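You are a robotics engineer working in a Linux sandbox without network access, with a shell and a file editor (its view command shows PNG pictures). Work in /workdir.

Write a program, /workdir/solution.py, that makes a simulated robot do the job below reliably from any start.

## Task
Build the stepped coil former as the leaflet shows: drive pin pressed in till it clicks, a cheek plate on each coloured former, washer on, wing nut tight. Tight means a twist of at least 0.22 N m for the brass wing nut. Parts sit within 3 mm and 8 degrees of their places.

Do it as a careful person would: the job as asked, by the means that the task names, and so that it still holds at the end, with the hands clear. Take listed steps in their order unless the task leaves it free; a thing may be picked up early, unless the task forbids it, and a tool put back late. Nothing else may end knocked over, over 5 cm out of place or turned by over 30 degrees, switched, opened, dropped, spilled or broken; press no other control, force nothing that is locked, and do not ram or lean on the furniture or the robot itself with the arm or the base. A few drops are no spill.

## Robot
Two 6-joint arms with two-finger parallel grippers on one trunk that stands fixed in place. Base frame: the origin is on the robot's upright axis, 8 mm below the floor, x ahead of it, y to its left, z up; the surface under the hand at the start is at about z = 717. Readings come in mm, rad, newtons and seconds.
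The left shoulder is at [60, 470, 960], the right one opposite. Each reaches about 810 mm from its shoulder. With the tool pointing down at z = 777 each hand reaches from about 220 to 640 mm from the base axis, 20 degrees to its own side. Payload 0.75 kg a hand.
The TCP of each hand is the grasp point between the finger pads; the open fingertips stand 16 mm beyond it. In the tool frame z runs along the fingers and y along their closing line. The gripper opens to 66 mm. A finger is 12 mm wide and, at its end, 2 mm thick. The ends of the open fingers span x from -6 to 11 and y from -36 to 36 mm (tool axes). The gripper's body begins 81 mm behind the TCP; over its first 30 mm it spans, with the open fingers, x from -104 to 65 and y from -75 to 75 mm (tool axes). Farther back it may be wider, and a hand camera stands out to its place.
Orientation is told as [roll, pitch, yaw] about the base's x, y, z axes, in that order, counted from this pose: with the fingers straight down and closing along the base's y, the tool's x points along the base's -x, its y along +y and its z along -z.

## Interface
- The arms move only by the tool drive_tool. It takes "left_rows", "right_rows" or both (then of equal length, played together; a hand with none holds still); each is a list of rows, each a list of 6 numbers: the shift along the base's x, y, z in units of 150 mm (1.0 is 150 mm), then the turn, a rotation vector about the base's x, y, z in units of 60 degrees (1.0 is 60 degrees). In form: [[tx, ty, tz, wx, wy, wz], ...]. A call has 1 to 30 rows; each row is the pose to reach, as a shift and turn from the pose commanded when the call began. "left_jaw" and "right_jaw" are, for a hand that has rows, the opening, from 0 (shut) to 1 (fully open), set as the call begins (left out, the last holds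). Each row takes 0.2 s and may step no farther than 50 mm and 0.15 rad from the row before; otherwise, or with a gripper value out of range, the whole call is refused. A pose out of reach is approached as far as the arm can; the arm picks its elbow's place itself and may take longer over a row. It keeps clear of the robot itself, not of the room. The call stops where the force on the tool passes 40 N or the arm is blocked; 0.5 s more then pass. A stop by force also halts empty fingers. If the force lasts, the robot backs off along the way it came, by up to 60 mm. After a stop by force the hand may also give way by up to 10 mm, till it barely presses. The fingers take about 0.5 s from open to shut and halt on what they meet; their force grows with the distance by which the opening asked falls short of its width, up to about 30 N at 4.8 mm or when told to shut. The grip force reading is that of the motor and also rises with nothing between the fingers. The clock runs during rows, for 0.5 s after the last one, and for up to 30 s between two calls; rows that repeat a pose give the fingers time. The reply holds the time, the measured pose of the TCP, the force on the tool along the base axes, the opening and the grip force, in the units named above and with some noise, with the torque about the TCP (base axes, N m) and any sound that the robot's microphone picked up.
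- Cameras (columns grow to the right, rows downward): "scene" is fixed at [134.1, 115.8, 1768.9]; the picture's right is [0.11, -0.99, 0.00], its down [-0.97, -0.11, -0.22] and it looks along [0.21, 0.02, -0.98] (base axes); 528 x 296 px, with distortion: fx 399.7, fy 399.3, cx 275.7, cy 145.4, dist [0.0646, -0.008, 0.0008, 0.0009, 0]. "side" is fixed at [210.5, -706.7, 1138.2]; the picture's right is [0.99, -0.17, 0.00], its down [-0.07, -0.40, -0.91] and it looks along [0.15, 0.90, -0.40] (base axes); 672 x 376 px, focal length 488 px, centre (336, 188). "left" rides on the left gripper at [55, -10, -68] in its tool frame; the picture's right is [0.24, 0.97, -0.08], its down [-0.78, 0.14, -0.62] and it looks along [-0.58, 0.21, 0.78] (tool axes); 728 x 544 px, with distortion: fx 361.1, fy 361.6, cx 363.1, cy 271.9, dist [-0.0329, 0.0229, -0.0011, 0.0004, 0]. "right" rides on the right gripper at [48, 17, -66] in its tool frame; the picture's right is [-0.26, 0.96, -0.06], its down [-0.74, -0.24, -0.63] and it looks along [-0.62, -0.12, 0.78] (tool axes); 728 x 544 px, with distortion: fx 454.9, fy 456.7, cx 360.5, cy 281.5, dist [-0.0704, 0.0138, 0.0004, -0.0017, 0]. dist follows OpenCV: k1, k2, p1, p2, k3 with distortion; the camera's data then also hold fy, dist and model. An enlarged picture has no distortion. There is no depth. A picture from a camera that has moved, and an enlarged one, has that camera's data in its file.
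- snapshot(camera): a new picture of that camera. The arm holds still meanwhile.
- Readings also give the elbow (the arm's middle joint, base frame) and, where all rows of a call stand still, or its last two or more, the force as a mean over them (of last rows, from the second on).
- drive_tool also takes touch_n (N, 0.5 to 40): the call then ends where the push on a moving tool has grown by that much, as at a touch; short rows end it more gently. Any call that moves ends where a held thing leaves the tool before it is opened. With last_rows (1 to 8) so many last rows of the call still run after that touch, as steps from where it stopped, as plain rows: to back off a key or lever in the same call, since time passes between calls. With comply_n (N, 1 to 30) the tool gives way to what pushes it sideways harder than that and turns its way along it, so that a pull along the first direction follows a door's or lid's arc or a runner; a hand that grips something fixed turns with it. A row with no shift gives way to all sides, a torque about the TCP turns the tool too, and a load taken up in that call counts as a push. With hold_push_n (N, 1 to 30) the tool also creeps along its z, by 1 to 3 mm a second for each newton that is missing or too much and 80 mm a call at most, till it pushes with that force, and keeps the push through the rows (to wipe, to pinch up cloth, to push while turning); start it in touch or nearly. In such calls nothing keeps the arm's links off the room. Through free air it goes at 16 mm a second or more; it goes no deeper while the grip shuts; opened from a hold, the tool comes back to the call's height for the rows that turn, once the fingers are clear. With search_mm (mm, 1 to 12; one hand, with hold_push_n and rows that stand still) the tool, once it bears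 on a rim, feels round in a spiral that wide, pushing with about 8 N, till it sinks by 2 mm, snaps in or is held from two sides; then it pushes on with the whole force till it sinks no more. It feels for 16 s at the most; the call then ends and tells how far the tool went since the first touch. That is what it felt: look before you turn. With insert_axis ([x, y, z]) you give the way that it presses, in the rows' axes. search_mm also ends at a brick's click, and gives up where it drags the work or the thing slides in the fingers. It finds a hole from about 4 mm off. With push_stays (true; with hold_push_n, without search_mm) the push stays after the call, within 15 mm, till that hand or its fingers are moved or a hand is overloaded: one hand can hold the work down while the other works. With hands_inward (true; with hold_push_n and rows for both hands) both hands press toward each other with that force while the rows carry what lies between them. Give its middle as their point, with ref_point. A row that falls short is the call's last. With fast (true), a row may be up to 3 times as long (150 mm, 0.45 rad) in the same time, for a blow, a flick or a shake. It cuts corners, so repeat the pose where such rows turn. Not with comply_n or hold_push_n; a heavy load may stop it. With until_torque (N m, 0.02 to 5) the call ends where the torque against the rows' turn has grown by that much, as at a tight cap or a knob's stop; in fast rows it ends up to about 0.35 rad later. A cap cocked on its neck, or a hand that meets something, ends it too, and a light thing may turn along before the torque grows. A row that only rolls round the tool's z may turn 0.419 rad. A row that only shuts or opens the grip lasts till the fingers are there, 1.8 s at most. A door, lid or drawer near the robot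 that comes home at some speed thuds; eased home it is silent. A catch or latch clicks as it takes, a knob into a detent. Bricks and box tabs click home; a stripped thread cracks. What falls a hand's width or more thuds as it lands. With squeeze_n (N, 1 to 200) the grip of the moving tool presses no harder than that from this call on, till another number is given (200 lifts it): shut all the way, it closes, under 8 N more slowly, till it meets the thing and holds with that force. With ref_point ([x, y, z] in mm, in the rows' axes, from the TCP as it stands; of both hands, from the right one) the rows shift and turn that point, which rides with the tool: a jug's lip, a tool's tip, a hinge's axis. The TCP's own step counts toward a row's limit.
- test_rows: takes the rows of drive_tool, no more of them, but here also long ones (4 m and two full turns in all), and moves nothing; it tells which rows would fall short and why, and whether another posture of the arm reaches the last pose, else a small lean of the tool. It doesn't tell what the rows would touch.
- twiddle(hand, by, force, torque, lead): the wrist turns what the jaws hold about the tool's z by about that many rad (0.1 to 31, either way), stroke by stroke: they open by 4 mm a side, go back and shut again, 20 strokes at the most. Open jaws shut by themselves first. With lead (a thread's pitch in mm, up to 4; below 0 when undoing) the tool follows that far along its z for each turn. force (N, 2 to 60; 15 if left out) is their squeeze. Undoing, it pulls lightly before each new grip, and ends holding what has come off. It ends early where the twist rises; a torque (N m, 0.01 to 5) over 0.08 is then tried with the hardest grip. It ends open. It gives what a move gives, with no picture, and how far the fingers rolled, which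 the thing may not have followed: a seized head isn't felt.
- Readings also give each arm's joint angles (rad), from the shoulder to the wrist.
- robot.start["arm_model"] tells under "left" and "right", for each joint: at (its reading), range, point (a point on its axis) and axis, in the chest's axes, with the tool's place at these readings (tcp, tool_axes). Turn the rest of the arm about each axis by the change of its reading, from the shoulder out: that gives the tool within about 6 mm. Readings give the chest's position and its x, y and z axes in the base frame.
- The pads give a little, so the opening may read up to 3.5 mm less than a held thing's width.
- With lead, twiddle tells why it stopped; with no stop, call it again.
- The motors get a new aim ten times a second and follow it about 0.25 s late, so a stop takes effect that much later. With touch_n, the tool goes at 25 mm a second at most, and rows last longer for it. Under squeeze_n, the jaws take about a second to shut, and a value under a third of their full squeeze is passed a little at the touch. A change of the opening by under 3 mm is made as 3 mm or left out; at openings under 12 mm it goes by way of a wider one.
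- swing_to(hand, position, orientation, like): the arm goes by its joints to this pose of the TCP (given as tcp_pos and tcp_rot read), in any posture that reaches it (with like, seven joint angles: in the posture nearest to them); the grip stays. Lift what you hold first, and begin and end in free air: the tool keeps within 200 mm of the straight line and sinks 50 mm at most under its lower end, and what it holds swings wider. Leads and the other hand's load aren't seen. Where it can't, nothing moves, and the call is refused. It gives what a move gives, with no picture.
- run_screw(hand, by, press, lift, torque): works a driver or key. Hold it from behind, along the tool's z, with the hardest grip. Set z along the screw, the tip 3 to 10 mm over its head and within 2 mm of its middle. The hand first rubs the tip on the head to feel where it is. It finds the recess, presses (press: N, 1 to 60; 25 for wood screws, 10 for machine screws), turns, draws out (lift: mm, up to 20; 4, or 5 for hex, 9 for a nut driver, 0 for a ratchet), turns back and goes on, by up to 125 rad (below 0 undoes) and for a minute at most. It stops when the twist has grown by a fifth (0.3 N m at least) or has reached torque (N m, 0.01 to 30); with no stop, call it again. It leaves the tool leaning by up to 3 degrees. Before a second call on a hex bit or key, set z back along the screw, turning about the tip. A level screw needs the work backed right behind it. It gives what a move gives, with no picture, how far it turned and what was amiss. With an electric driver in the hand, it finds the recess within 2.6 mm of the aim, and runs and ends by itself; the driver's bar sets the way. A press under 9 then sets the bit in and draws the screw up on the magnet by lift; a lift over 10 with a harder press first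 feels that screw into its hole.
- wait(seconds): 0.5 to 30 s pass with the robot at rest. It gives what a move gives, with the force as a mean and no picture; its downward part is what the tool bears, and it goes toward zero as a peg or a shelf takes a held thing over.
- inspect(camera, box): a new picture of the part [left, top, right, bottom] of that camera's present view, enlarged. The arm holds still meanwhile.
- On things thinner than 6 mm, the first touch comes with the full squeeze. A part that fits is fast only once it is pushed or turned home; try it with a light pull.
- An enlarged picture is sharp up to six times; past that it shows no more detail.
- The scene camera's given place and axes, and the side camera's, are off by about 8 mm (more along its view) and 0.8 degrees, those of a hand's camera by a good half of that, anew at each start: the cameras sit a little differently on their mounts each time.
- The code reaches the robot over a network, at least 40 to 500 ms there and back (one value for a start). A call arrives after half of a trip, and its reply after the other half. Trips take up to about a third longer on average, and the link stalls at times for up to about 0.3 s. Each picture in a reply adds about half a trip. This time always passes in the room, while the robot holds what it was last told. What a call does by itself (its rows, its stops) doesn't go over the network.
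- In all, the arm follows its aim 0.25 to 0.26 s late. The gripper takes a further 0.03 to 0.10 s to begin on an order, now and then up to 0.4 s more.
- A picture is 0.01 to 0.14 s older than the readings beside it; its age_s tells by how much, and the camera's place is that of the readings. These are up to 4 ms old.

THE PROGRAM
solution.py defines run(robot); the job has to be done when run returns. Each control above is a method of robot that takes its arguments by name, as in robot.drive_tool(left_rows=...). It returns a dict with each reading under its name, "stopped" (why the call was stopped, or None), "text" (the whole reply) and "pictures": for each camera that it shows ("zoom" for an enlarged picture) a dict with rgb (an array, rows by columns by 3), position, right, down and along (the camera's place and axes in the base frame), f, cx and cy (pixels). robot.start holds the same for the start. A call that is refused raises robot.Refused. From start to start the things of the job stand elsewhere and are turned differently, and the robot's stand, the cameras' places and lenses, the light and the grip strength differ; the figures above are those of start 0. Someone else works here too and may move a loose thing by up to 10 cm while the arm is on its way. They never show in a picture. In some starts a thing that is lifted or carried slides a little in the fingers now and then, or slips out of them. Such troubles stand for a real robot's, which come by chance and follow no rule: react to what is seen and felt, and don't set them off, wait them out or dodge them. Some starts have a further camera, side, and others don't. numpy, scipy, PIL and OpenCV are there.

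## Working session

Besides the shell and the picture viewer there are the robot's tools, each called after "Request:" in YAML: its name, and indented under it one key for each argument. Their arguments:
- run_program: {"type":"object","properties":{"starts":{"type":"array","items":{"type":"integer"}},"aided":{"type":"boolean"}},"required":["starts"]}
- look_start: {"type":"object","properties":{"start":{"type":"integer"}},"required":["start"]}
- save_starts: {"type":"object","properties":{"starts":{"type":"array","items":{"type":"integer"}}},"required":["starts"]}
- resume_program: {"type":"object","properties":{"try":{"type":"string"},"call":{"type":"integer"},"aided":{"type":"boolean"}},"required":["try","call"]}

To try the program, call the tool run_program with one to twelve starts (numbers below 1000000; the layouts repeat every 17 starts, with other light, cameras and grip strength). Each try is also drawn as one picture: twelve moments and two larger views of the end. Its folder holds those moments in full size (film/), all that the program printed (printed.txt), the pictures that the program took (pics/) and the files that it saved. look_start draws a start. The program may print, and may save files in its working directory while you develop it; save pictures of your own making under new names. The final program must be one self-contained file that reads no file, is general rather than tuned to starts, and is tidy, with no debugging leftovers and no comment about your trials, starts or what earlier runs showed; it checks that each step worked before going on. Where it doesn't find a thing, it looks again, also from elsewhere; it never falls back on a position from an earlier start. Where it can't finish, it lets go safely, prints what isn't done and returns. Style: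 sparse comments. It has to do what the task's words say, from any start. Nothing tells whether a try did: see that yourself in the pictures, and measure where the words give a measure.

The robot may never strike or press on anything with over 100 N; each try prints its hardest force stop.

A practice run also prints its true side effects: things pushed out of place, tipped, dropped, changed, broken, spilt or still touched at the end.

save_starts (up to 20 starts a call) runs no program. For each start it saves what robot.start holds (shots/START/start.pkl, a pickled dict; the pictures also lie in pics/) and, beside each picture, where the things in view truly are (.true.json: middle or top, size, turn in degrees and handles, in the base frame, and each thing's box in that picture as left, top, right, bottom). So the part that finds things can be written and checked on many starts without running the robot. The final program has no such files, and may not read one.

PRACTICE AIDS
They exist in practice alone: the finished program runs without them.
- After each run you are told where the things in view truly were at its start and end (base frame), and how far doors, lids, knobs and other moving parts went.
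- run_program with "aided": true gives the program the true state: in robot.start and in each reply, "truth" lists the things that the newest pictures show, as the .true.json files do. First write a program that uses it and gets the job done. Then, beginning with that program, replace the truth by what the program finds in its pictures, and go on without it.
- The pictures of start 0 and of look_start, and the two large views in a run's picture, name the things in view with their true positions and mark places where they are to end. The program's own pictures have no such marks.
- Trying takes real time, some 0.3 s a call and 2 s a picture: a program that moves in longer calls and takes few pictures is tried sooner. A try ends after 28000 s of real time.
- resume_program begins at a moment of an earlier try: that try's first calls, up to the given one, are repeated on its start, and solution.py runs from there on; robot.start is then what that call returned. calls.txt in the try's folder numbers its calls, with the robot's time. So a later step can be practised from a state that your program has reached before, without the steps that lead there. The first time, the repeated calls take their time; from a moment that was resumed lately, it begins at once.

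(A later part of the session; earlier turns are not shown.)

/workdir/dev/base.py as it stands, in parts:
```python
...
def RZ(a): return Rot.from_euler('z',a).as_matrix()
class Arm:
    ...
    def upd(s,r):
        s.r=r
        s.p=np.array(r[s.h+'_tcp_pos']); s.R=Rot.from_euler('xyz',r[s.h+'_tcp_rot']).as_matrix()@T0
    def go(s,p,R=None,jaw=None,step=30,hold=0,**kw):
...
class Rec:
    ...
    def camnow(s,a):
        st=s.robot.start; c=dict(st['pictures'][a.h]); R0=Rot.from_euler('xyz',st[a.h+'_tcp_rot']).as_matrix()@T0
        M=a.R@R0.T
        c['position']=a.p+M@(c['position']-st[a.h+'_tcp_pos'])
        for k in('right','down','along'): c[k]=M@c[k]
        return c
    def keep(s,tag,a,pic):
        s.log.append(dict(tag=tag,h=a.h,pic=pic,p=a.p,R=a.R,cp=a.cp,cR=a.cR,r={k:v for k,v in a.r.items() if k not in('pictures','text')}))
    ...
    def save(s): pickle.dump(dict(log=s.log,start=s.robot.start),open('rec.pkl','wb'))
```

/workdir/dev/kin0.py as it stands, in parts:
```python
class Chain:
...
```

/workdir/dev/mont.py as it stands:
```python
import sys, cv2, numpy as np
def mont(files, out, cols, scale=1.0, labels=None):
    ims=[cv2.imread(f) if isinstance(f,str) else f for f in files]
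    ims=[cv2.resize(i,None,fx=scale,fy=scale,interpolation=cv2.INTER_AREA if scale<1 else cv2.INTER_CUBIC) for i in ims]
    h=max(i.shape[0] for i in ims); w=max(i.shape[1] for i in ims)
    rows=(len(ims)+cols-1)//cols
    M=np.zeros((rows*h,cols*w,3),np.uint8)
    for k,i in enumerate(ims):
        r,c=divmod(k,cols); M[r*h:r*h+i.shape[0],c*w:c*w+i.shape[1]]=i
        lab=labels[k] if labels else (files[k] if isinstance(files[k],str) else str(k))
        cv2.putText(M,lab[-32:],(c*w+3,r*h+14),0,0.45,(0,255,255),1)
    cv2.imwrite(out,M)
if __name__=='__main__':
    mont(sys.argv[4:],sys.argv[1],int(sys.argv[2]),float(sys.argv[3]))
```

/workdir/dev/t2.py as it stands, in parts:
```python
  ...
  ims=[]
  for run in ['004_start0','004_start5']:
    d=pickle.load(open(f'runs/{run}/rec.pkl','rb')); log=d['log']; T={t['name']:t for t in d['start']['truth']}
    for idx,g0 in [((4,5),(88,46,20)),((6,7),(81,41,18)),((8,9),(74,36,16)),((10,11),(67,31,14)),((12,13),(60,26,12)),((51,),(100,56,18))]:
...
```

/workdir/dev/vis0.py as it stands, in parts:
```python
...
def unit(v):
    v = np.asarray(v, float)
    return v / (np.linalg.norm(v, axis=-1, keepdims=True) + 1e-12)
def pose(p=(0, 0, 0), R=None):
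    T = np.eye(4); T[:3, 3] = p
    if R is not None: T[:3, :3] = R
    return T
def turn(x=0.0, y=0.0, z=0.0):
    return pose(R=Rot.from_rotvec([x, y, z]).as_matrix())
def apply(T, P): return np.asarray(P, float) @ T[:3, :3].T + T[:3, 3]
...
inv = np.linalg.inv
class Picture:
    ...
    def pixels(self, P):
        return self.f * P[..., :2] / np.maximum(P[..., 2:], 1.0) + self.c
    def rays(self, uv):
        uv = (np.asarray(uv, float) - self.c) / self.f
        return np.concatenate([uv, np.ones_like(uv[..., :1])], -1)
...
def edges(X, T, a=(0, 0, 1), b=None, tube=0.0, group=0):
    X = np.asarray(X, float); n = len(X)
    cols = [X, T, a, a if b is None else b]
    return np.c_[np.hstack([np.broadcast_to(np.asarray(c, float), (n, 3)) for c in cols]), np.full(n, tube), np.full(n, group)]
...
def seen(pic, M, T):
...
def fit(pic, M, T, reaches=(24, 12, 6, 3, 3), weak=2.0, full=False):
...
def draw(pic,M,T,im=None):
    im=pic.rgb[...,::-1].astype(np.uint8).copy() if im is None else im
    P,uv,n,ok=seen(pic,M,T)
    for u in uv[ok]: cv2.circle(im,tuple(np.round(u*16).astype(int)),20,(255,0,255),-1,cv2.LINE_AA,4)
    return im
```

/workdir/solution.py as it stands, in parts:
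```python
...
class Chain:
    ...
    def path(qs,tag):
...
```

View /workdir/v/m1.png

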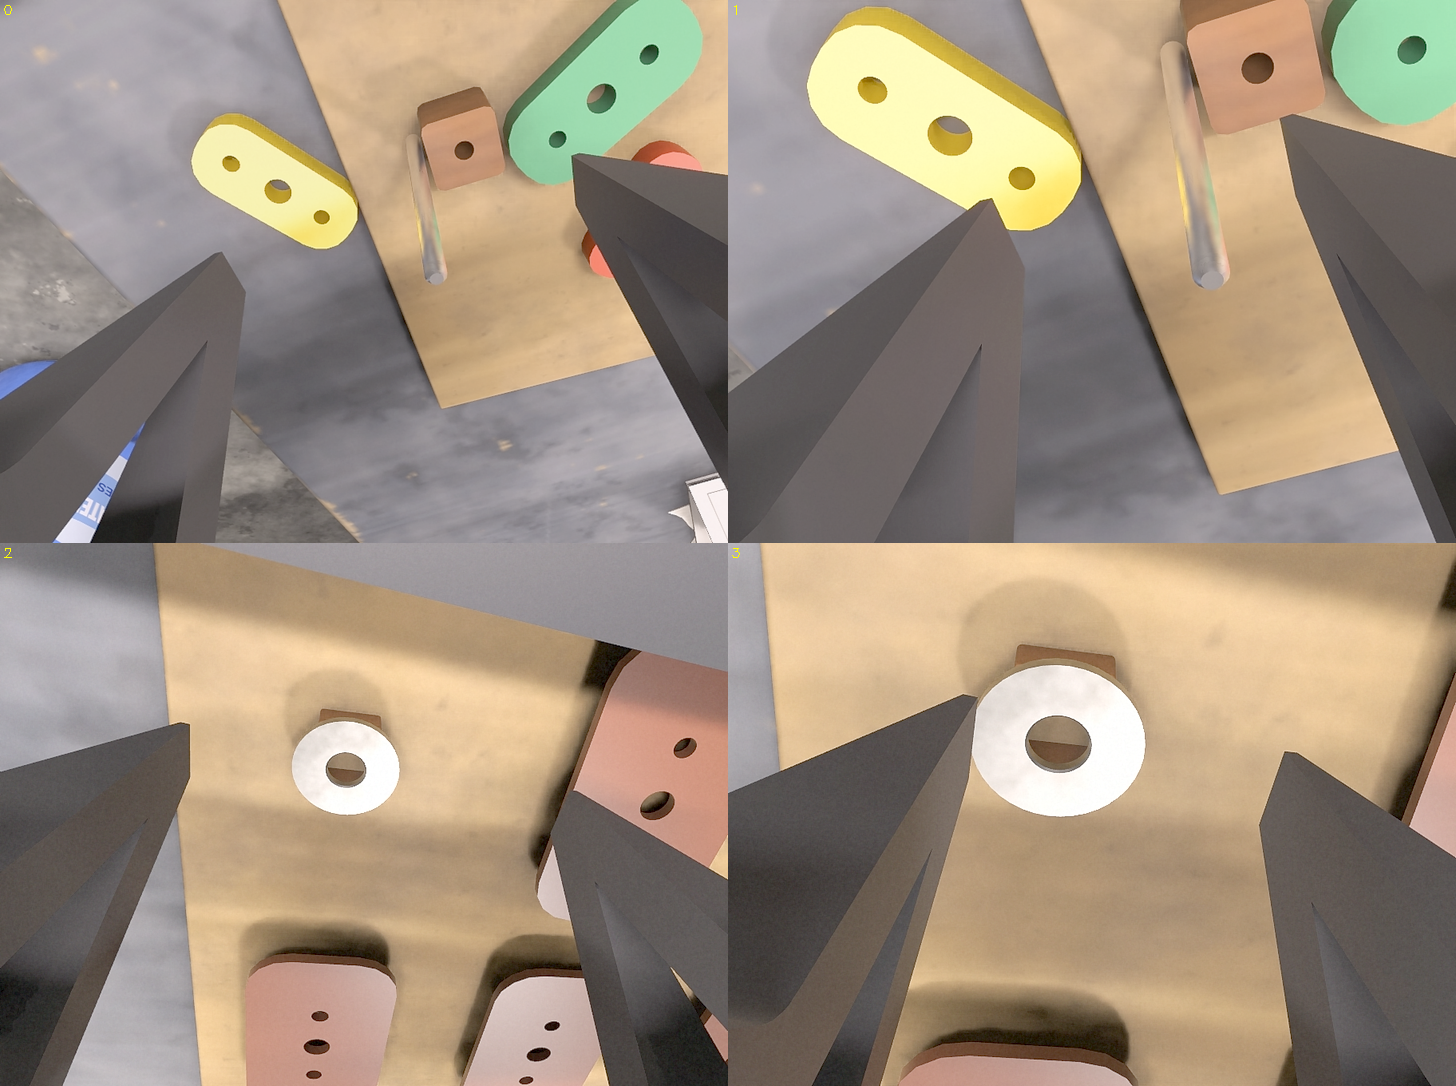

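```bash
cd /workdir; cat > dev/t6.py <<'E'
from t2 import *
T0=np.diag([-1.,1,-1])
def line(p,q,n):
    p,q=np.array(p,float),np.array(q,float)
    return edges(p+np.outer((np.arange(n)+.5)/n,q-p),unit(q-p),tube=1e-9)
def fingers(g,w):
    xa,xb,zt,kb,kf,ky,th=g; out=[]
    for s in(1,-1):
        h=s*w/2
        out+=[line((xa,h,zt),(xb,h,zt),8),line((xb,h,zt),(xb-kb*35,h,zt-35),16),line((xa,h+s*th,zt),(xa+kf*22,h+s*(th+ky*22),zt-22),16),line((xa,h,zt),(xa,h+s*th,zt),1)]
    return np.vstack(out)
def und(c):
    K=np.array([[c['f'],0,c['cx']-.5],[0,c['fy'],c['cy']-.5],[0,0,1]]); K2=K.copy(); K2[1,1]=c['f']
    return dict(c,rgb=cv2.undistort(c['rgb'],K,c['dist'],None,K2))
g=np.array([8,-4,16,0.38,0.38,0.3,1.6]); obs=[]
def add(c,p,R,w):
    pic=Picture(c); Tg=inv(pic.read)@pose(p,R); M=fingers(g,w)
    best=max((fit(pic,M,Tg@pose(d),(30,16,8,4,3)) for d in [(0,0,0),(4,0,0),(-4,0,0),(0,4,0),(0,-4,0)]),key=lambda r:r[1])
    if best[1]>0.7: obs.append([pic,best[0],Tg,w])
for s in range(20):
    p=pickle.load(open(f'shots/{s}/start.pkl','rb'))
    for h in('left','right'): add(und(p['pictures'][h]),p[h+'_tcp_pos'],Rot.from_euler('xyz',p[h+'_tcp_rot']).as_matrix()@T0,66.1)
for run in ('004_start0','004_start5'):
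    log=pickle.load(open(f'runs/{run}/rec.pkl','rb'))['log']
    for i in(18,19,55,56): e=log[i]; add(e['pic'],e['p'],e['R'],e['r'][e['h']+'_width'])
print(len(obs))
from scipy.sparse import lil_matrix
for it in range(3):
    cs=[fit(o[0],fingers(g,o[3]),o[1],(6,4),full=2.5) for o in obs]
    X=np.zeros((len(obs),6))
    def r1(g,x,o,c):
        T=o[2]@pose(x[:3])@turn(*x[3:]); return np.r_[np.sum((seen(o[0],fingers(g,o[3]),T)[1]-c[1])*c[2],1)[c[3]]/0.3,x[:3]/3,x[3:]/0.006]
    for gn in range(6):
        n=len(g); H=np.zeros((n+6*len(obs),)*2); b=np.zeros(len(H))
        for k,(o,c) in enumerate(zip(obs,cs)):
            v=np.r_[g,X[k]]; r=r1(g,X[k],o,c); J=np.array([(r1((v+1e-5*e)[:n],(v+1e-5*e)[n:],o,c)-r)/1e-5 for e in np.eye(n+6)]).T
            w=1/(1+(r/3)**2) if gn>2 else np.ones(len(r)); ix=np.r_[:n,n+6*k:n+6*k+6]; H[np.ix_(ix,ix)]+=J.T@(J*w[:,None]); b[ix]+=J.T@(w*r)
        H[4,4]+=1e8
        d=-np.linalg.solve(H,b); g+=d[:n]; X+=d[n:].reshape(-1,6)
    for o,x in zip(obs,X): o[1]=o[2]@pose(x[:3])@turn(*x[3:])
    print(g.round(3).tolist(),np.median([np.std(r1(g,x,o,c)[:-6])*.3 for x,o,c in zip(X,obs,cs)]))
X[:,3:]=np.degrees(X[:,3:]); print(X.mean(0),X.std(0),np.abs(X).max(0)); print(X[-8:])
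E
time python3 dev/t6.py
```

```text
2
[10.537, -2.697, 12.47, 0.34, 0.38, 0.354, 1.294] 0.45839600551676285
[10.546, -2.713, 12.428, 0.339, 0.38, 0.355, 1.286] 0.4345931794064437
[10.547, -2.713, 12.43, 0.339, 0.38, 0.355, 1.29] 0.4353708442256822
[-0.71 -0.28 -0.76 -0.08 -1.63  1.12] [1.38 3.53 5.94 1.05 8.96 0.33] [ 2.09  3.81  6.71  1.13 10.59  1.45]
[[ -2.09   3.25   5.18  -1.13 -10.59   1.45]
 [  0.67  -3.81  -6.71   0.97   7.34   0.8 ]]
real	0m3.821s
user	0m3.239s
sys	0m0.689s
```

```bash
cd /workdir; python3 - <<'E'
import sys; sys.path.insert(0,'dev')
from vis0 import *
import pickle
log=pickle.load(open('runs/004_start0/rec.pkl','rb'))['log']
for i,pts in ((55,[(-1,[(190,180),(190,234),(65,543),(0,420)]),(1,[(573,249),(553,302),(607,543)])]),(18,[(-1,[(222,252),(245,291),(215,543),(0,475)]),(1,[(572,155),(577,205),(728,460),(728,305)])])):
    e=log[i]; pic=Picture(e['pic']); C=inv(pose(e['p'],e['R']))@pic.read
    for s,uv in pts:
        r=pic.rays(uv)@C[:3,:3].T; print(s,(C[:3,3]+r*((s*33-C[1,3])/r[:,1:2])).round(1).tolist())
    for s,uv in {55:[(-1,(0,229)),(1,(728,339))],18:[(-1,(0,425)),(1,(728,176))]}[i]:
        r=pic.rays(uv)@C[:3,:3].T
        print('outer',[(C[:3,3]+r*(z-C[2,3])/r[2]).round(1).tolist() for z in(0,-10,-20)])
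E
```

```text
-1 [[-4.6, -33.0, 38.3], [-17.2, -33.0, 38.9], [-20.6, -33.0, -26.4], [8.7, -33.0, -32.1]]
1 [[9.4, 33.0, 12.6], [-0.7, 33.0, 11.0], [-8.7, 33.0, -29.1]]
outer [[5.2, -47.4, 0.0], [12.5, -41.9, -10.0], [19.7, -36.5, -20.0]]
outer [[5.0, 58.5, 0.0], [12.3, 48.4, -10.0], [19.6, 38.4, -20.0]]
-1 [[-2.7, -33.0, 36.6], [-13.5, -33.0, 36.6], [-24.1, -33.0, -17.6], [14.3, -33.0, -30.0]]
1 [[15.9, 33.0, 0.0], [8.6, 33.0, 0.0], [8.0, 33.0, -40.7], [22.2, 33.0, -38.3]]
outer [[-3.9, -66.1, 0.0], [4.2, -53.3, -10.0], [12.4, -40.6, -20.0]]
outer [[6.9, 52.8, 0.0], [13.4, 47.5, -10.0], [19.9, 42.1, -20.0]]
```

```bash
cd /workdir; python3 - <<'E'
import sys; sys.path.insert(0,'dev')
from vis0 import *
import pickle
from scipy.optimize import least_squares
log=pickle.load(open('runs/004_start0/rec.pkl','rb'))['log']
D=((55,[(-1,[(190,180),(190,234),(65,543),(0,420),(0,229)]),(1,[(573,249),(553,302),(607,543),None,(728,339)])]),(18,[(-1,[(222,252),(245,291),(215,543),(0,475),(0,425)]),(1,[(572,155),(577,205),(728,460),(728,305),(728,176)])]))
pics={i:Picture(log[i]['pic']) for i,_ in D}
def res(v):
    xa,xb,zt,kb,kf,ky=v[:6]; r=[]
    for k,(i,pts) in enumerate(D):
        x=v[6+6*k:][:6]; e=log[i]; pic=pics[i]; T=inv(pic.read)@pose(e['p'],e['R'])@pose(x[:3])@turn(*x[3:]); r+=[*x[:3]/3,*x[3:]/0.006]
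        px=lambda *p:pic.pixels(apply(T,p))
        def ln(a,b,u): d=unit(b-a); return (u[0]-a[0])*d[1]-(u[1]-a[1])*d[0]
        for s,u in pts:
            h=33*s; r+=[*px(xa,h,zt)-u[0],*px(xb,h,zt)-u[1],ln(px(xb,h,zt),px(xb-kb*9,h,zt-9),u[2]),ln(px(xa,h+1.6*s,zt),px(xa+9*kf,h+s*(1.6+9*ky),zt-9),u[4])]
            if u[3]: r.append(ln(px(xa,h,zt),px(xa+kf*9,h,zt-9),u[3]))
    return r
s=least_squares(res,[6,-5,16,.3,.3,.3]+[0]*12); print(s.x.round(3).tolist(),s.fun.std())
E
```

```text
[4.766, -5.69, 21.642, 0.139, 0.213, 0.334, 0.811, 3.983, -2.043, 0.003, 0.006, 0.028, -0.744, 5.274, 1.896, -0.029, -0.008, -0.039] 6.678429096393053
```

```bash
cd /workdir; python3 - <<'E'
import sys; sys.path.insert(0,'dev')
from vis0 import *
import pickle
from scipy.optimize import least_squares
log=pickle.load(open('runs/004_start0/rec.pkl','rb'))['log']
D=((55,[(-1,[(190,180),(190,234),(65,543),(0,420),(0,229)]),(1,[(573,249),(553,302),(607,543),None,(728,339)])]),(18,[(-1,[(222,252),(245,291),(215,543),(0,475),(0,425)]),(1,[(572,155),(577,205),(728,460),(728,305),(728,176)])]),
(19,[(-1,[(263,198),(297,270),(286,543),(0,495),(0,398)]),(1,[(553,116),(568,195),(707,543),(728,360),(728,160)])]),
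(56,[(-1,[(248,154),(241,231),(148,543),(75,450),(0,251)]),(1,[(556,209),(531,282),(546,543),None,(728,350)])]))
pics={i:Picture(log[i]['pic']) for i,_ in D}
N=10
def res(v):
    xa,xb,zt,kb,kf,ky,gap,toe,skew,dz=v[:N]; r=[]
    for k,(i,pts) in enumerate(D):
        x=v[N+6*(i>50):][:6]; e=log[i]; pic=pics[i]; T=inv(pic.read)@pose(e['p'],e['R'])@pose(x[:3])@turn(*x[3:]); r+=[*x[:3]/3,*x[3:]/0.006]
        px=lambda *p:pic.pixels(apply(T,p))
        def ln(a,b,u): d=unit(b-a); return (u[0]-a[0])*d[1]-(u[1]-a[1])*d[0]
        for s,u in pts:
            h=(e['r'][e['h']+'_width']/2+gap)*s; a=xa+s*skew; b=xb+s*skew
            r+=[*px(a,h,zt)-u[0],*px(b,h,zt+dz)-u[1],ln(px(b,h,zt+dz),px(b-kb*9,h+s*toe*9,zt+dz-9),u[2]),ln(px(a,h+1.6*s,zt),px(a+9*kf,h+s*(1.6+9*ky),zt-9),u[4])]
            if u[3]: r.append(.3*ln(px(a,h,zt),px(a+kf*9,h+s*toe*9,zt-9),u[3]))
    return r
s=least_squares(res,[6,-5,16,.3,.3,.3]+[0]*16); print(s.x.round(3).tolist(),s.fun.std())
E
```

```text
[4.274, -5.612, 22.437, 0.347, 0.154, 0.469, -0.166, 0.087, -0.582, -0.2, -0.059, 5.306, 1.408, -0.016, -0.014, -0.032, 0.239, 2.781, -1.554, -0.021, 0.013, -0.019] 4.976995553432263
```

```bash
cd /workdir; cat > dev/t7.py <<'E'
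from vis0 import *
import pickle
from scipy.optimize import least_squares
log=pickle.load(open('runs/004_start0/rec.pkl','rb'))['log']
D=((55,[(-1,[(190,180),(190,234),(65,543),(0,420),(0,229)]),(1,[(573,249),(553,302),(607,543),None,(728,339)])]),(18,[(-1,[(222,252),(245,291),(215,543),(0,475),(0,425)]),(1,[(572,155),(577,205),(728,460),(728,305),(728,176)])]),
(19,[(-1,[(263,198),(297,270),(286,543),(0,495),(0,398)]),(1,[(553,116),(568,195),(707,543),(728,360),(728,160)])]),
(56,[(-1,[(248,154),(241,231),(148,543),(75,450),(0,251)]),(1,[(556,209),(531,282),(546,543),None,(728,350)])]))
pics={i:Picture(log[i]['pic']) for i,_ in D}
for i,pts in D:
    e=log[i]; C=inv(pose(e['p'],e['R']))@pics[i].read
    for s,u in pts:
        r=pics[i].rays([a for a in u if a])@C[:3,:3].T; print(i,s,C[:3,3],(r[:,:2]/r[:,2:]).round(3).tolist())
E
python3 dev/t7.py
```

```text
55 -1 [ 54.79 -10.1  -68.3 ] [[-0.557, -0.215], [-0.672, -0.214], [-1.799, -0.547], [-1.273, -0.632], [-0.726, -0.546]]
55 1 [ 54.79 -10.1  -68.3 ] [[-0.561, 0.533], [-0.7, 0.543], [-1.619, 1.098], [-0.728, 1.004]]
18 -1 [ 49.6   17.57 -65.59] [[-0.512, -0.495], [-0.617, -0.495], [-1.534, -1.053], [-0.991, -1.421], [-0.816, -1.275]]
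18 1 [ 49.6   17.57 -65.59] [[-0.513, 0.235], [-0.624, 0.235], [-1.671, 0.62], [-1.006, 0.566], [-0.65, 0.538]]
19 -1 [ 49.73  17.5  -65.5 ] [[-0.513, -0.314], [-0.626, -0.314], [-1.142, -0.534], [-0.883, -0.905], [-0.704, -0.793]]
19 1 [ 49.73  17.5  -65.5 ] [[-0.511, 0.053], [-0.623, 0.05], [-1.392, 0.156], [-0.969, 0.225], [-0.634, 0.251]]
56 -1 [ 54.62 -10.53 -68.29] [[-0.558, -0.031], [-0.663, -0.028], [-1.26, -0.106], [-1.071, -0.215], [-0.745, -0.302]]
56 1 [ 54.62 -10.53 -68.29] [[-0.559, 0.34], [-0.671, 0.341], [-1.169, 0.513], [-0.732, 0.645]]
```

```bash
cd /workdir; python3 - <<'E'
s=open('dev/t6.py').read()
s=s.replace("xa,xb,zt,kb,kf,ky,th=g","xa,xb,zt,kb,kf,ky,th,toe=g").replace("(xb-kb*35,h,zt-35)","(xb-kb*30,h+s*toe*30,zt-30)").replace("g=np.array([8,-4,16,0.38,0.38,0.3,1.6])","g=np.array([4.5,-5.5,20,0.33,0.2,0.4,1.6,0.08])").replace("        H[4,4]+=1e8\n","")
s+='''
mont([draw(o[0],fingers(g,o[3]),o[1]) for o in obs[-6:]],'v/m1.png',3,0.8)
E=np.array([np.where(c[3],np.sum((seen(o[0],fingers(g,o[3]),o[1])[1]-c[1])*c[2],1),np.nan) for o,c in zip(obs,cs)]); print(np.nanmedian(E,0))
'''
open('dev/t6.py','w').write(s)
E
python3 dev/t6.py
```

```text
39
[7.32, -2.716, 17.431, 0.346, 0.203, 0.432, 1.672, 0.094] 0.19359936949252984
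[7.315, -2.726, 17.426, 0.348, 0.202, 0.435, 1.677, 0.095] 0.17354152171215062
[7.315, -2.725, 17.426, 0.347, 0.202, 0.435, 1.678, 0.094] 0.17526009404144843
[ 0.02  0.38 -0.35  0.04 -0.05  0.11] [3.12 2.77 5.52 0.32 0.31 0.35] [ 7.1   5.37 15.3   0.67  0.82  0.8 ]
[[ 2.41  1.15  3.48 -0.23  0.61  0.39]
 [ 1.52 -1.1  -5.35  0.11  0.38 -0.3 ]
 [ 4.43  0.04  0.55 -0.35 -0.07  0.07]
 [ 1.23 -1.97 -0.86  0.11  0.08 -0.36]
 [-4.22  5.37  7.89 -0.47  0.31  0.01]
 [-4.25  5.31  8.05 -0.44  0.07 -0.08]
 [-2.4   3.83  3.77  0.19 -0.21 -0.02]
 [-2.6   3.42  3.94 -0.01 -0.3   0.06]]
[ 0.08 -0.09 -0.09 -0.01 -0.02  0.02  0.05 -0.05  0.   -0.    0.01  0.03  0.01  0.01  0.01  0.01  0.02  0.02 -0.01  0.    0.03  0.    0.02  0.02  0.08  0.04  0.01  0.01  0.01  0.02 -0.03 -0.04 -0.01
  0.01 -0.01  0.   -0.   -0.01 -0.   -0.02  0.02  0.06  0.19  0.1   0.03  0.   -0.03 -0.04  0.01 -0.05 -0.03 -0.03 -0.06 -0.05 -0.03 -0.07 -0.03 -0.03 -0.07  0.01 -0.01  0.01 -0.03 -0.04 -0.   -0.06
  0.01  0.05  0.06  0.05 -0.03 -0.02  0.    0.01  0.03  0.03  0.01  0.01  0.   -0.05 -0.    0.12]
```

```bash
cd /workdir; cat dev/base.py dev/kin0.py > solution.py; cat >> solution.py <<'E'
def run(robot):
    L=Arm(robot,'left'); R=Arm(robot,'right'); rec=Rec(robot); L.cR=T0; R.cR=T0
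    tr=robot.start['truth']; T={t['name']:t for t in tr}
    z0=T['mandrel foot']['foot_top_z'][0]
    L.go([300,520,1000],T0); R.go([300,-480,1000],T0)
    rng=np.random.default_rng(int(z0))
    if abs(T['mandrel foot']['centre'][1]-20)<1:
      for yaw in (0,1.57,-1.57,3.14):
        for z in (745,790):
          for x in range(270,120,-10):
            d=np.array([x,-200,z])-R.cp
            t=robot.test_rows(right_rows=[[0,float(d[1]/150),0,0,0,yaw/2.094],[float(d[0]/150),float(d[1]/150),0,0,0,yaw/1.047],[*map(float,d/150),0,0,yaw/1.047]])
            if 'short' in t['text'] and 'would fall' in t['text']: print(yaw,z,x,t['text']); break
            ok=t
      print(ok)
    for a,home,sy in((R,[300,-480,1000],-470),(L,[300,520,1000],470)):
        ch=Chain(robot.start['arm_model'][a.h])
        C=[t['centre'] for t in tr if t['name']=='mandrel foot' or t['name'].endswith('former' if a is R else 'plate') or t['name']==('drive pin' if a is R else 'wide washer')]
        for yaw in np.linspace(-2.4,2.4,26):
            while True:
                c=np.array(C[rng.integers(len(C))],float); c[2]=z0+20
                Rm=Rot.from_rotvec([*rng.normal(0,0.2,2).clip(-.35,.35),0]).as_matrix()@RZ(yaw+np.arctan2(c[1]-sy,c[0]-60))@T0
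                p=c-Rm@[0,0,rng.uniform(140,260)]; w=p-Rm[:,2]*200-[60,sy,960]
                if p[2]>z0+160 and 240<np.hypot(*w[:2]) and np.linalg.norm(w)<585 and 200<p[0]<470: break
            if yaw==-2.4: a.go((a.cp+p)/2,RZ(-1.2)@T0)
            a.go(p,Rm,hold=1)
            rec.keep('cal',a,robot.inspect(camera=a.h,box=[0,0,728,544])['pictures']['zoom'])
        a.go((a.cp+home)/2,RZ(1.2)@T0); a.go(home,T0)
    rec.save()
E
```

```text
(no output)
```

Request:
run_program:
  starts: [1,2,6,8,13,14]
  aided: true

```text
start 1: the program ran to its end; ended at 141 s after 163 calls; force stops 0; side effects: none; picture: runs/007_start1/film.png
truly, at the start (base frame, mm): mandrel foot middle [371.0, 20.0, 772.0], turned 25.0 degrees; white former middle [260.0, -163.0, 727.0], turned 10.0 degrees; brown cheek plate middle [364.0, 360.0, 732.0], turned 3.0 degrees; blue former middle [268.0, -267.0, 727.0], turned 78.0 degrees; brown cheek plate middle [368.0, 274.0, 732.0], turned 3.0 degrees; green former middle [347.0, -181.0, 727.0], turned 23.0 degrees; brown cheek plate middle [372.0, 188.0, 732.0], turned 3.0 degrees; yellow former middle [352.0, -341.0, 727.0], turned 130.0 degrees; brown cheek plate middle [240.0, 356.0, 732.0], turned 10.0 degrees; red former middle [386.0, -259.0, 727.0], turned 63.0 degrees; brown cheek plate middle [242.0, 264.0, 732.0], turned 167.0 degrees; wide washer middle [245.0, 182.0, 731.0], turned 111.0 degrees; drive pin middle [247.0, -316.0, 765.0], turned 88.0 degrees; brass wing nut middle [196.0, -320.0, 731.0], turned -179.0 degrees; former board middle [300.0, -247.0, 728.0], turned -92.0 degrees; cotton thread middle [677.0, -293.0, 714.0]
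truly, at the end (base frame, mm): mandrel foot middle [371.0, 20.0, 772.0], turned 25.0 degrees; white former middle [260.0, -163.0, 727.0], turned 10.0 degrees; brown cheek plate middle [364.0, 360.0, 732.0], turned 3.0 degrees; blue former middle [268.0, -267.0, 727.0], turned 78.0 degrees; brown cheek plate middle [368.0, 274.0, 732.0], turned 3.0 degrees; green former middle [347.0, -181.0, 727.0], turned 23.0 degrees; brown cheek plate middle [372.0, 188.0, 732.0], turned 3.0 degrees; yellow former middle [352.0, -341.0, 727.0], turned 130.0 degrees; brown cheek plate middle [240.0, 356.0, 732.0], turned 10.0 degrees; red former middle [386.0, -259.0, 727.0], turned 63.0 degrees; brown cheek plate middle [242.0, 264.0, 732.0], turned 167.0 degrees; wide washer middle [245.0, 182.0, 731.0], turned 111.0 degrees; drive pin middle [247.0, -316.0, 765.0], turned 88.0 degrees; brass wing nut middle [196.0, -320.0, 731.0], turned -179.0 degrees; former board middle [300.0, -247.0, 728.0], turned -92.0 degrees; cheek board middle [305.0, 271.0, 722.0], turned -87.0 degrees
reaches the last pose from here; it does with the tool turned by [0.0, 0.262, 0.0] rad about the base axes)
{'stopped': None, 'text': 'every row is in reach', 'every row is in reach': '', 'truth': [{'name': 'mandrel foot', 'centre': [371.0, 20.0, 772.0], 'size': [121.0, 93.0, 116.0], 'yaw': 25.0, 'tilt': 0, 'foot_top_z': [714.0, 830.0]}, {'name': 'white former', 'centre': [260.0, -163.0, 727.0], 'size': [82.0, 43.0, 11.0], 'yaw': 10.0, 'tilt': 0, 'foot_top_z': [721.0, 732.0]}, {'name': 'brown cheek plate', 'centre': [364.0, 360.0, 732.0], 'size': [93.0, 52.0, 4.0], 'yaw': 3.0, 'tilt': 0, 'foot_top_z': [730.0, 733.0]}, {'name': 'blue former', 'centre': [268.0, -267.0, 727.0], 'size': [75.0, 38.0, 11.0],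 'yaw': 78.0, 'tilt': 0, 'foot_top_z': [721.0, 732.0]}, {'name': 'brown cheek plate', 'centre': [368.0, 274.0, 732.0], 'size': [93.0, 52.0, 4.0], 'yaw': 3.0, 'tilt': 0, 'foot_top_z': [730.0, 733.0]}, {'name': 'green former', 'centre': [347.0, -181.0, 727.0], 'size': [69.0, 33.0, 11.0], 'yaw': 23.0, 'tilt': 0, 'foot_top_z': [721.0, 732.0]}, {'name': 'brown cheek plate', 'centre': [372.0, 188.0, 732.0], 'size': [93.0, 52.0, 4.0], 'yaw': 3.0, 'tilt': 0, 'foot_top_z': [730.0, 733.0]}, {'name': 'yellow former', 'centre': [352.0, -341.0, 727.0], 'size': [62.0, 29.0, 11.0], 'yaw': 130.0, 'tilt': 0, 'foot_top_z': [721.0, 732.0]}, {'name': 'brown cheek plate', 'centre': [240.0, 356.0, 732.0], 'size': [93.0, 52.0, 4.0], 'yaw': 10.0, 'tilt': 0, 'foot_top_z': [730.0, 733.0]}, {'name': 'red former', 'centre': [386.0, -259.0, 727.0], 'size': [56.0, 24.0, 11.0], 'yaw': 63.0, 'tilt': 0, 'foot_top_z': [721.0, 732.0]}, {'name': 'brown cheek plate', 'centre': [242.0, 264.0, 732.0], 'size': [93.0, 52.0, 4.0], 'yaw': 167.0, 'tilt': 0, 'foot_top_z': [730.0, 733.0]}, {'name': 'wide washer', 'centre': [245.0, 182.0, 731.0], 'size': [28.0, 28.0, 3.0], 'yaw': 111.0, 'tilt': 0, 'foot_top_z': [730.0, 733.0]}, {'name': 'drive pin', 'centre': [247.0, -316.0, 765.0], 'size': [6.0, 6.0, 87.0], 'yaw': 88.0, 'tilt': 0, 'foot_top_z': [721.0, 808.0]}, {'name': 'brass wing nut', 'centre': [196.0, -320.0, 731.0], 'size': [46.0, 19.0, 20.0], 'yaw': -179.0, 'tilt': 0, 'foot_top_z': [721.0, 742.0]}, {'name': 'former board', 'centre': [300.0, -247.0, 728.0], 'size': [250.0, 232.0, 28.0], 'yaw': -92.0, 'tilt': 0, 'foot_top_z': [714.0, 742.0]}, {'name': 'cheek board', 'centre': [305.0, 271.0, 722.0], 'size': [264.0, 256.0, 16.0], 'yaw': -87.0, 'tilt': 0, 'foot_top_z': [714.0, 730.0]}], 'pictures': {}}

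start 2: the program ran to its end; ended at 133 s after 112 calls; force stops 0; side effects: none; picture: runs/007_start2/film.png
truly, at the start (base frame, mm): mandrel foot middle [431.0, 135.0, 766.0], turned -161.0 degrees; white former middle [309.0, -35.0, 721.0], turned -101.0 degrees; brown cheek plate middle [435.0, 495.0, 726.0], turned -8.0 degrees; blue former middle [425.0, -35.0, 721.0], turned 23.0 degrees; brown cheek plate middle [423.0, 411.0, 726.0], turned -8.0 degrees; green former middle [322.0, -131.0, 721.0], turned 87.0 degrees; brown cheek plate middle [411.0, 327.0, 726.0], turned -8.0 degrees; yellow former middle [360.0, -225.0, 721.0], turned -3.0 degrees; brown cheek plate middle [317.0, 515.0, 726.0], turned -5.0 degrees; red former middle [379.0, -111.0, 721.0], turned -122.0 degrees; brown cheek plate middle [304.0, 431.0, 726.0], turned 157.0 degrees; wide washer middle [293.0, 342.0, 726.0], turned -89.0 degrees; drive pin middle [308.0, -202.0, 759.0], turned 127.0 degrees; brass wing nut middle [280.0, -209.0, 725.0], turned 79.0 degrees; former board middle [344.0, -108.0, 722.0], turned -97.0 degrees; cheek board middle [365.0, 419.0, 716.0], turned -98.0 degrees
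truly, at the end (base frame, mm): mandrel foot middle [331.0, 145.0, 766.0], turned -146.0 degrees; white former middle [309.0, -35.0, 721.0], turned -101.0 degrees; brown cheek plate middle [435.0, 495.0, 726.0], turned -8.0 degrees; blue former middle [425.0, -35.0, 721.0], turned 23.0 degrees; brown cheek plate middle [423.0, 411.0, 726.0], turned -8.0 degrees; green former middle [322.0, -131.0, 721.0], turned 87.0 degrees; brown cheek plate middle [411.0, 327.0, 726.0], turned -8.0 degrees; yellow former middle [360.0, -225.0, 721.0], turned -3.0 degrees; brown cheek plate middle [317.0, 515.0, 726.0], turned -5.0 degrees; red former middle [379.0, -111.0, 721.0], turned -122.0 degrees; brown cheek plate middle [304.0, 431.0, 726.0], turned 157.0 degrees; wide washer middle [293.0, 342.0, 726.0], turned -89.0 degrees; drive pin middle [308.0, -202.0, 759.0], turned 127.0 degrees; brass wing nut middle [280.0, -209.0, 725.0], turned 79.0 degrees; cheek board middle [365.0, 419.0, 716.0], turned -98.0 degrees

start 6: the program ran to its end; ended at 173 s after 112 calls; force stops 0; side effects: none; picture: runs/007_start6/film.png
truly, at the start (base frame, mm): mandrel foot middle [357.0, 19.0, 771.0], turned -92.0 degrees; white former middle [299.0, -100.0, 724.0], turned 89.0 degrees; brown cheek plate middle [360.0, 350.0, 728.0], turned -1.0 degrees; blue former middle [382.0, -117.0, 724.0], turned -115.0 degrees; brown cheek plate middle [358.0, 256.0, 728.0], turned -1.0 degrees; green former middle [258.0, -235.0, 724.0], turned -119.0 degrees; brown cheek plate middle [357.0, 162.0, 728.0], turned -1.0 degrees; yellow former middle [267.0, -380.0, 721.0], turned -90.0 degrees; brown cheek plate middle [240.0, 349.0, 728.0], turned -14.0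 degrees; red former middle [341.0, -245.0, 724.0], turned -161.0 degrees; brown cheek plate middle [240.0, 261.0, 728.0], turned 175.0 degrees; wide washer middle [236.0, 163.0, 727.0], turned -92.0 degrees; drive pin middle [235.0, -319.0, 764.0], turned 154.0 degrees; brass wing nut middle [352.0, -182.0, 729.0], turned -27.0 degrees; former board middle [302.0, -231.0, 725.0], turned -98.0 degrees; coil former leaflet middle [650.0, -46.0, 844.0], turned -91.0 degrees
truly, at the end (base frame, mm): mandrel foot middle [357.0, 19.0, 771.0], turned -92.0 degrees; white former middle [299.0, -100.0, 724.0], turned 89.0 degrees; brown cheek plate middle [360.0, 350.0, 728.0], turned -1.0 degrees; blue former middle [382.0, -117.0, 724.0], turned -115.0 degrees; brown cheek plate middle [358.0, 256.0, 728.0], turned -1.0 degrees; green former middle [258.0, -235.0, 724.0], turned -119.0 degrees; brown cheek plate middle [357.0, 162.0, 728.0], turned -1.0 degrees; yellow former middle [267.0, -380.0, 721.0], turned -90.0 degrees; brown cheek plate middle [240.0, 349.0, 728.0], turned -14.0 degrees; red former middle [341.0, -245.0, 724.0], turned -161.0 degrees; brown cheek plate middle [240.0, 261.0, 728.0], turned 175.0 degrees; wide washer middle [236.0, 163.0, 727.0], turned -92.0 degrees; drive pin middle [235.0, -319.0, 764.0], turned 154.0 degrees; brass wing nut middle [352.0, -182.0, 729.0], turned -27.0 degrees; former board middle [302.0, -231.0, 725.0], turned -98.0 degrees; cheek board middle [298.0, 257.0, 718.0], turned -91.0 degrees

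start 8: the program ran to its end; ended at 122 s after 112 calls; force stops 0; side effects: none; picture: runs/007_start8/film.png
truly, at the start (base frame, mm): mandrel foot middle [358.0, 235.0, 772.0], turned -12.0 degrees; white former middle [390.0, 89.0, 725.0], turned 101.0 degrees; brown cheek plate middle [366.0, 571.0, 729.0], turned 5.0 degrees; blue former middle [313.0, 36.0, 725.0], turned -178.0 degrees; brown cheek plate middle [373.0, 477.0, 729.0], turned 5.0 degrees; green former middle [336.0, -38.0, 725.0], turned -143.0 degrees; brown cheek plate middle [381.0, 383.0, 729.0], turned 5.0 degrees; yellow former middle [417.0, -12.0, 725.0], turned -31.0 degrees; brown cheek plate middle [251.0, 566.0, 729.0], turned 13.0 degrees; red former middle [363.0, -147.0, 725.0], turned -12.0 degrees; brown cheek plate middle [255.0, 465.0, 729.0], turned 11.0 degrees; wide washer middle [263.0, 374.0, 728.0], turned -87.0 degrees; drive pin middle [364.0, -115.0, 765.0], turned 65.0 degrees; brass wing nut middle [309.0, -102.0, 730.0], turned -75.0 degrees; former board middle [385.0, -28.0, 726.0], turned -85.0 degrees; cheek board middle [314.0, 473.0, 719.0], turned -85.0 degrees
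truly, at the end (base frame, mm): mandrel foot middle [358.0, 235.0, 772.0], turned -12.0 degrees; white former middle [390.0, 89.0, 725.0], turned 101.0 degrees; brown cheek plate middle [366.0, 571.0, 729.0], turned 5.0 degrees; blue former middle [313.0, 36.0, 725.0], turned -178.0 degrees; brown cheek plate middle [373.0, 477.0, 729.0], turned 5.0 degrees; green former middle [336.0, -38.0, 725.0], turned -143.0 degrees; brown cheek plate middle [381.0, 383.0, 729.0], turned 5.0 degrees; yellow former middle [417.0, -12.0, 725.0], turned -31.0 degrees; brown cheek plate middle [251.0, 566.0, 729.0], turned 13.0 degrees; red former middle [363.0, -147.0, 725.0], turned -12.0 degrees; brown cheek plate middle [255.0, 465.0, 729.0], turned 11.0 degrees; wide washer middle [263.0, 374.0, 728.0], turned -87.0 degrees; drive pin middle [364.0, -115.0, 765.0], turned 65.0 degrees; brass wing nut middle [309.0, -102.0, 730.0], turned -75.0 degrees; cheek board middle [314.0, 473.0, 719.0], turned -85.0 degrees; copper wire middle [583.0, 628.0, 720.0]

start 13: the program ran to its end; ended at 165 s after 112 calls; force stops 0; side effects: none; picture: runs/007_start13/film.png
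truly, at the start (base frame, mm): mandrel foot middle [371.0, 163.0, 775.0], turned 122.0 degrees; white former middle [327.0, 19.0, 728.0], turned -153.0 degrees; brown cheek plate middle [339.0, 535.0, 732.0], turned 5.0 degrees; blue former middle [449.0, 24.0, 728.0], turned -180.0 degrees; brown cheek plate middle [346.0, 450.0, 732.0], turned 5.0 degrees; green former middle [399.0, -209.0, 725.0], turned -161.0 degrees; brown cheek plate middle [353.0, 366.0, 732.0], turned 5.0 degrees; yellow former middle [412.0, -137.0, 728.0], turned 107.0 degrees; brown cheek plate middle [224.0, 527.0, 732.0], turned 12.0 degrees; red former middle [410.0, -78.0, 728.0], turned 179.0 degrees; brown cheek plate middle [231.0, 440.0, 732.0], turned -10.0 degrees; wide washer middle [233.0, 356.0, 732.0], turned -95.0 degrees; drive pin middle [339.0, -171.0, 768.0], turned -96.0 degrees; brass wing nut middle [330.0, -66.0, 733.0], turned 79.0 degrees; former board middle [373.0, -61.0, 729.0], turned -91.0 degrees; cheek board middle [286.0, 446.0, 723.0], turned -85.0 degrees
truly, at the end (base frame, mm): mandrel foot middle [371.0, 163.0, 775.0], turned 122.0 degrees; white former middle [327.0, 19.0, 728.0], turned -153.0 degrees; brown cheek plate middle [339.0, 535.0, 732.0], turned 5.0 degrees; blue former middle [449.0, 24.0, 728.0], turned -180.0 degrees; brown cheek plate middle [346.0, 450.0, 732.0], turned 5.0 degrees; green former middle [399.0, -209.0, 725.0], turned -161.0 degrees; brown cheek plate middle [353.0, 366.0, 732.0], turned 5.0 degrees; yellow former middle [412.0, -137.0, 728.0], turned 107.0 degrees; brown cheek plate middle [224.0, 527.0, 732.0], turned 12.0 degrees; red former middle [410.0, -78.0, 728.0], turned 179.0 degrees; brown cheek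 plate middle [231.0, 440.0, 732.0], turned -10.0 degrees; wide washer middle [233.0, 356.0, 732.0], turned -95.0 degrees; drive pin middle [339.0, -171.0, 768.0], turned -96.0 degrees; brass wing nut middle [330.0, -66.0, 733.0], turned 79.0 degrees; cheek board middle [286.0, 446.0, 723.0], turned -85.0 degrees; copper wire middle [584.0, 590.0, 723.0]

start 14: the program ran to its end; ended at 183 s after 112 calls; force stops 0; side effects: none; picture: runs/007_start14/film.png
truly, at the start (base frame, mm): mandrel foot middle [340.0, 129.0, 762.0], turned 4.0 degrees; white former middle [361.0, -6.0, 716.0], turned 139.0 degrees; brown cheek plate middle [357.0, 493.0, 721.0], turned 2.0 degrees; blue former middle [260.0, -25.0, 716.0], turned 55.0 degrees; brown cheek plate middle [360.0, 405.0, 721.0], turned 2.0 degrees; green former middle [287.0, -240.0, 714.0], turned 81.0 degrees; brown cheek plate middle [364.0, 316.0, 721.0], turned 2.0 degrees; yellow former middle [356.0, -238.0, 709.0], turned -175.0 degrees; brown cheek plate middle [241.0, 489.0, 721.0], turned -18.0 degrees; red former middle [346.0, -72.0, 716.0], turned -171.0 degrees; brown cheek plate middle [241.0, 402.0, 721.0], turned 167.0 degrees; wide washer middle [243.0, 312.0, 720.0], turned 73.0 degrees; drive pin middle [293.0, -194.0, 754.0], turned -105.0 degrees; brass wing nut middle [236.0, -197.0, 721.0], turned 82.0 degrees; former board middle [319.0, -97.0, 717.0], turned -88.0 degrees; coil former leaflet middle [667.0, 119.0, 837.0], turned -88.0 degrees
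truly, at the end (base frame, mm): mandrel foot middle [340.0, 129.0, 762.0], turned 4.0 degrees; white former middle [361.0, -6.0, 716.0], turned 139.0 degrees; brown cheek plate middle [357.0, 493.0, 721.0], turned 2.0 degrees; blue former middle [260.0, -25.0, 716.0], turned 55.0 degrees; brown cheek plate middle [360.0, 405.0, 721.0], turned 2.0 degrees; green former middle [287.0, -240.0, 714.0], turned 81.0 degrees; brown cheek plate middle [364.0, 316.0, 721.0], turned 2.0 degrees; yellow former middle [356.0, -238.0, 709.0], turned -175.0 degrees; brown cheek plate middle [241.0, 489.0, 721.0], turned -18.0 degrees; red former middle [346.0, -72.0, 716.0], turned -171.0 degrees; brown cheek plate middle [241.0, 402.0, 721.0], turned 167.0 degrees; wide washer middle [243.0, 312.0, 720.0], turned 73.0 degrees; drive pin middle [293.0, -194.0, 754.0], turned -105.0 degrees; brass wing nut middle [236.0, -197.0, 721.0], turned 82.0 degrees; cheek board middle [300.0, 403.0, 711.0], turned -88.0 degrees; copper wire middle [570.0, 544.0, 712.0]
```

```bash
cd /workdir; cut -c1-260 runs/007_start1/printed.txt; ls runs/007*/rec.pkl
```

```text
0 745 230 right hand would fall short: row 3 (row 3: the arm would meet the robot's body; short by 13.0 mm and 0.0 rad; no clear posture reaches the last pose from here; it does with the tool turned by [-0.192, 0.192, 0.0] rad about the base axes)
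0 790 190 right hand would fall short: row 3 (row 3: the arm would meet the robot's body; short by 24.0 mm and 0.0 rad; no clear posture reaches the last pose from here; it does with the tool turned by [0.0, 0.262, 0.0] rad about the base axes)
1.57 745 240 right hand would fall short: row 3 (row 3: the arm would meet the robot's body; short by 11.0 mm and 0.0 rad; no clear posture reaches the last pose from here; it does with the tool turned by [-0.192, 0.192, 0.0] rad about the base axes)
1.57 790 220 right hand would fall short: row 3 (row 3: the arm would meet the robot's body; short by 25.0 mm and 0.0 rad; no clear posture reaches the last pose from here; it does with the tool turned by [0.0, 0.262, 0.0] rad about the base axes)
-1.57 745 240 right hand would fall short: row 3 (row 3: the arm would meet the robot's body; short by 11.0 mm and 0.0 rad; no clear posture reaches the last pose from here; it does with the tool turned by [0.0, 0.262, 0.0] rad about the base axes)
-1.57 790 220 right hand would fall short: row 3 (row 3: the arm would meet the robot's body; short by 25.0 mm and 0.0 rad; no clear posture reaches the last pose from here; it does with the tool turned by [0.0, 0.262, 0.0] rad about the base axes)
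3.14 745 200 right hand would fall short: row 3 (row 3: the arm would meet the robot's body; short by 33.0 mm and 0.0 rad; no clear posture reaches the last pose from here; it does with the tool turned by [-0.192, 0.192, 0.0] rad about the base axes)
3.14 790 190 right hand would fall short: row 3 (row 3: the arm would meet the robot's body; short by 16.0 mm and 0.0 rad; no clear posture reaches the last pose from here; it does with the tool turned by [0.0, 0.262, 0.0] rad about the base axes)
{'stopped': None, 'text': 'every row is in reach', 'every row is in reach': '', 'truth': [{'name': 'mandrel foot', 'centre': [371.0, 20.0, 772.0], 'size': [121.0, 93.0, 116.0], 'yaw': 25.0, 'tilt': 0, 'foot_top_z': [714.0, 830.0]}, {'name': 'white former', 'ce
runs/007_start1/rec.pkl
runs/007_start13/rec.pkl
runs/007_start14/rec.pkl
runs/007_start2/rec.pkl
runs/007_start6/rec.pkl
runs/007_start8/rec.pkl
```

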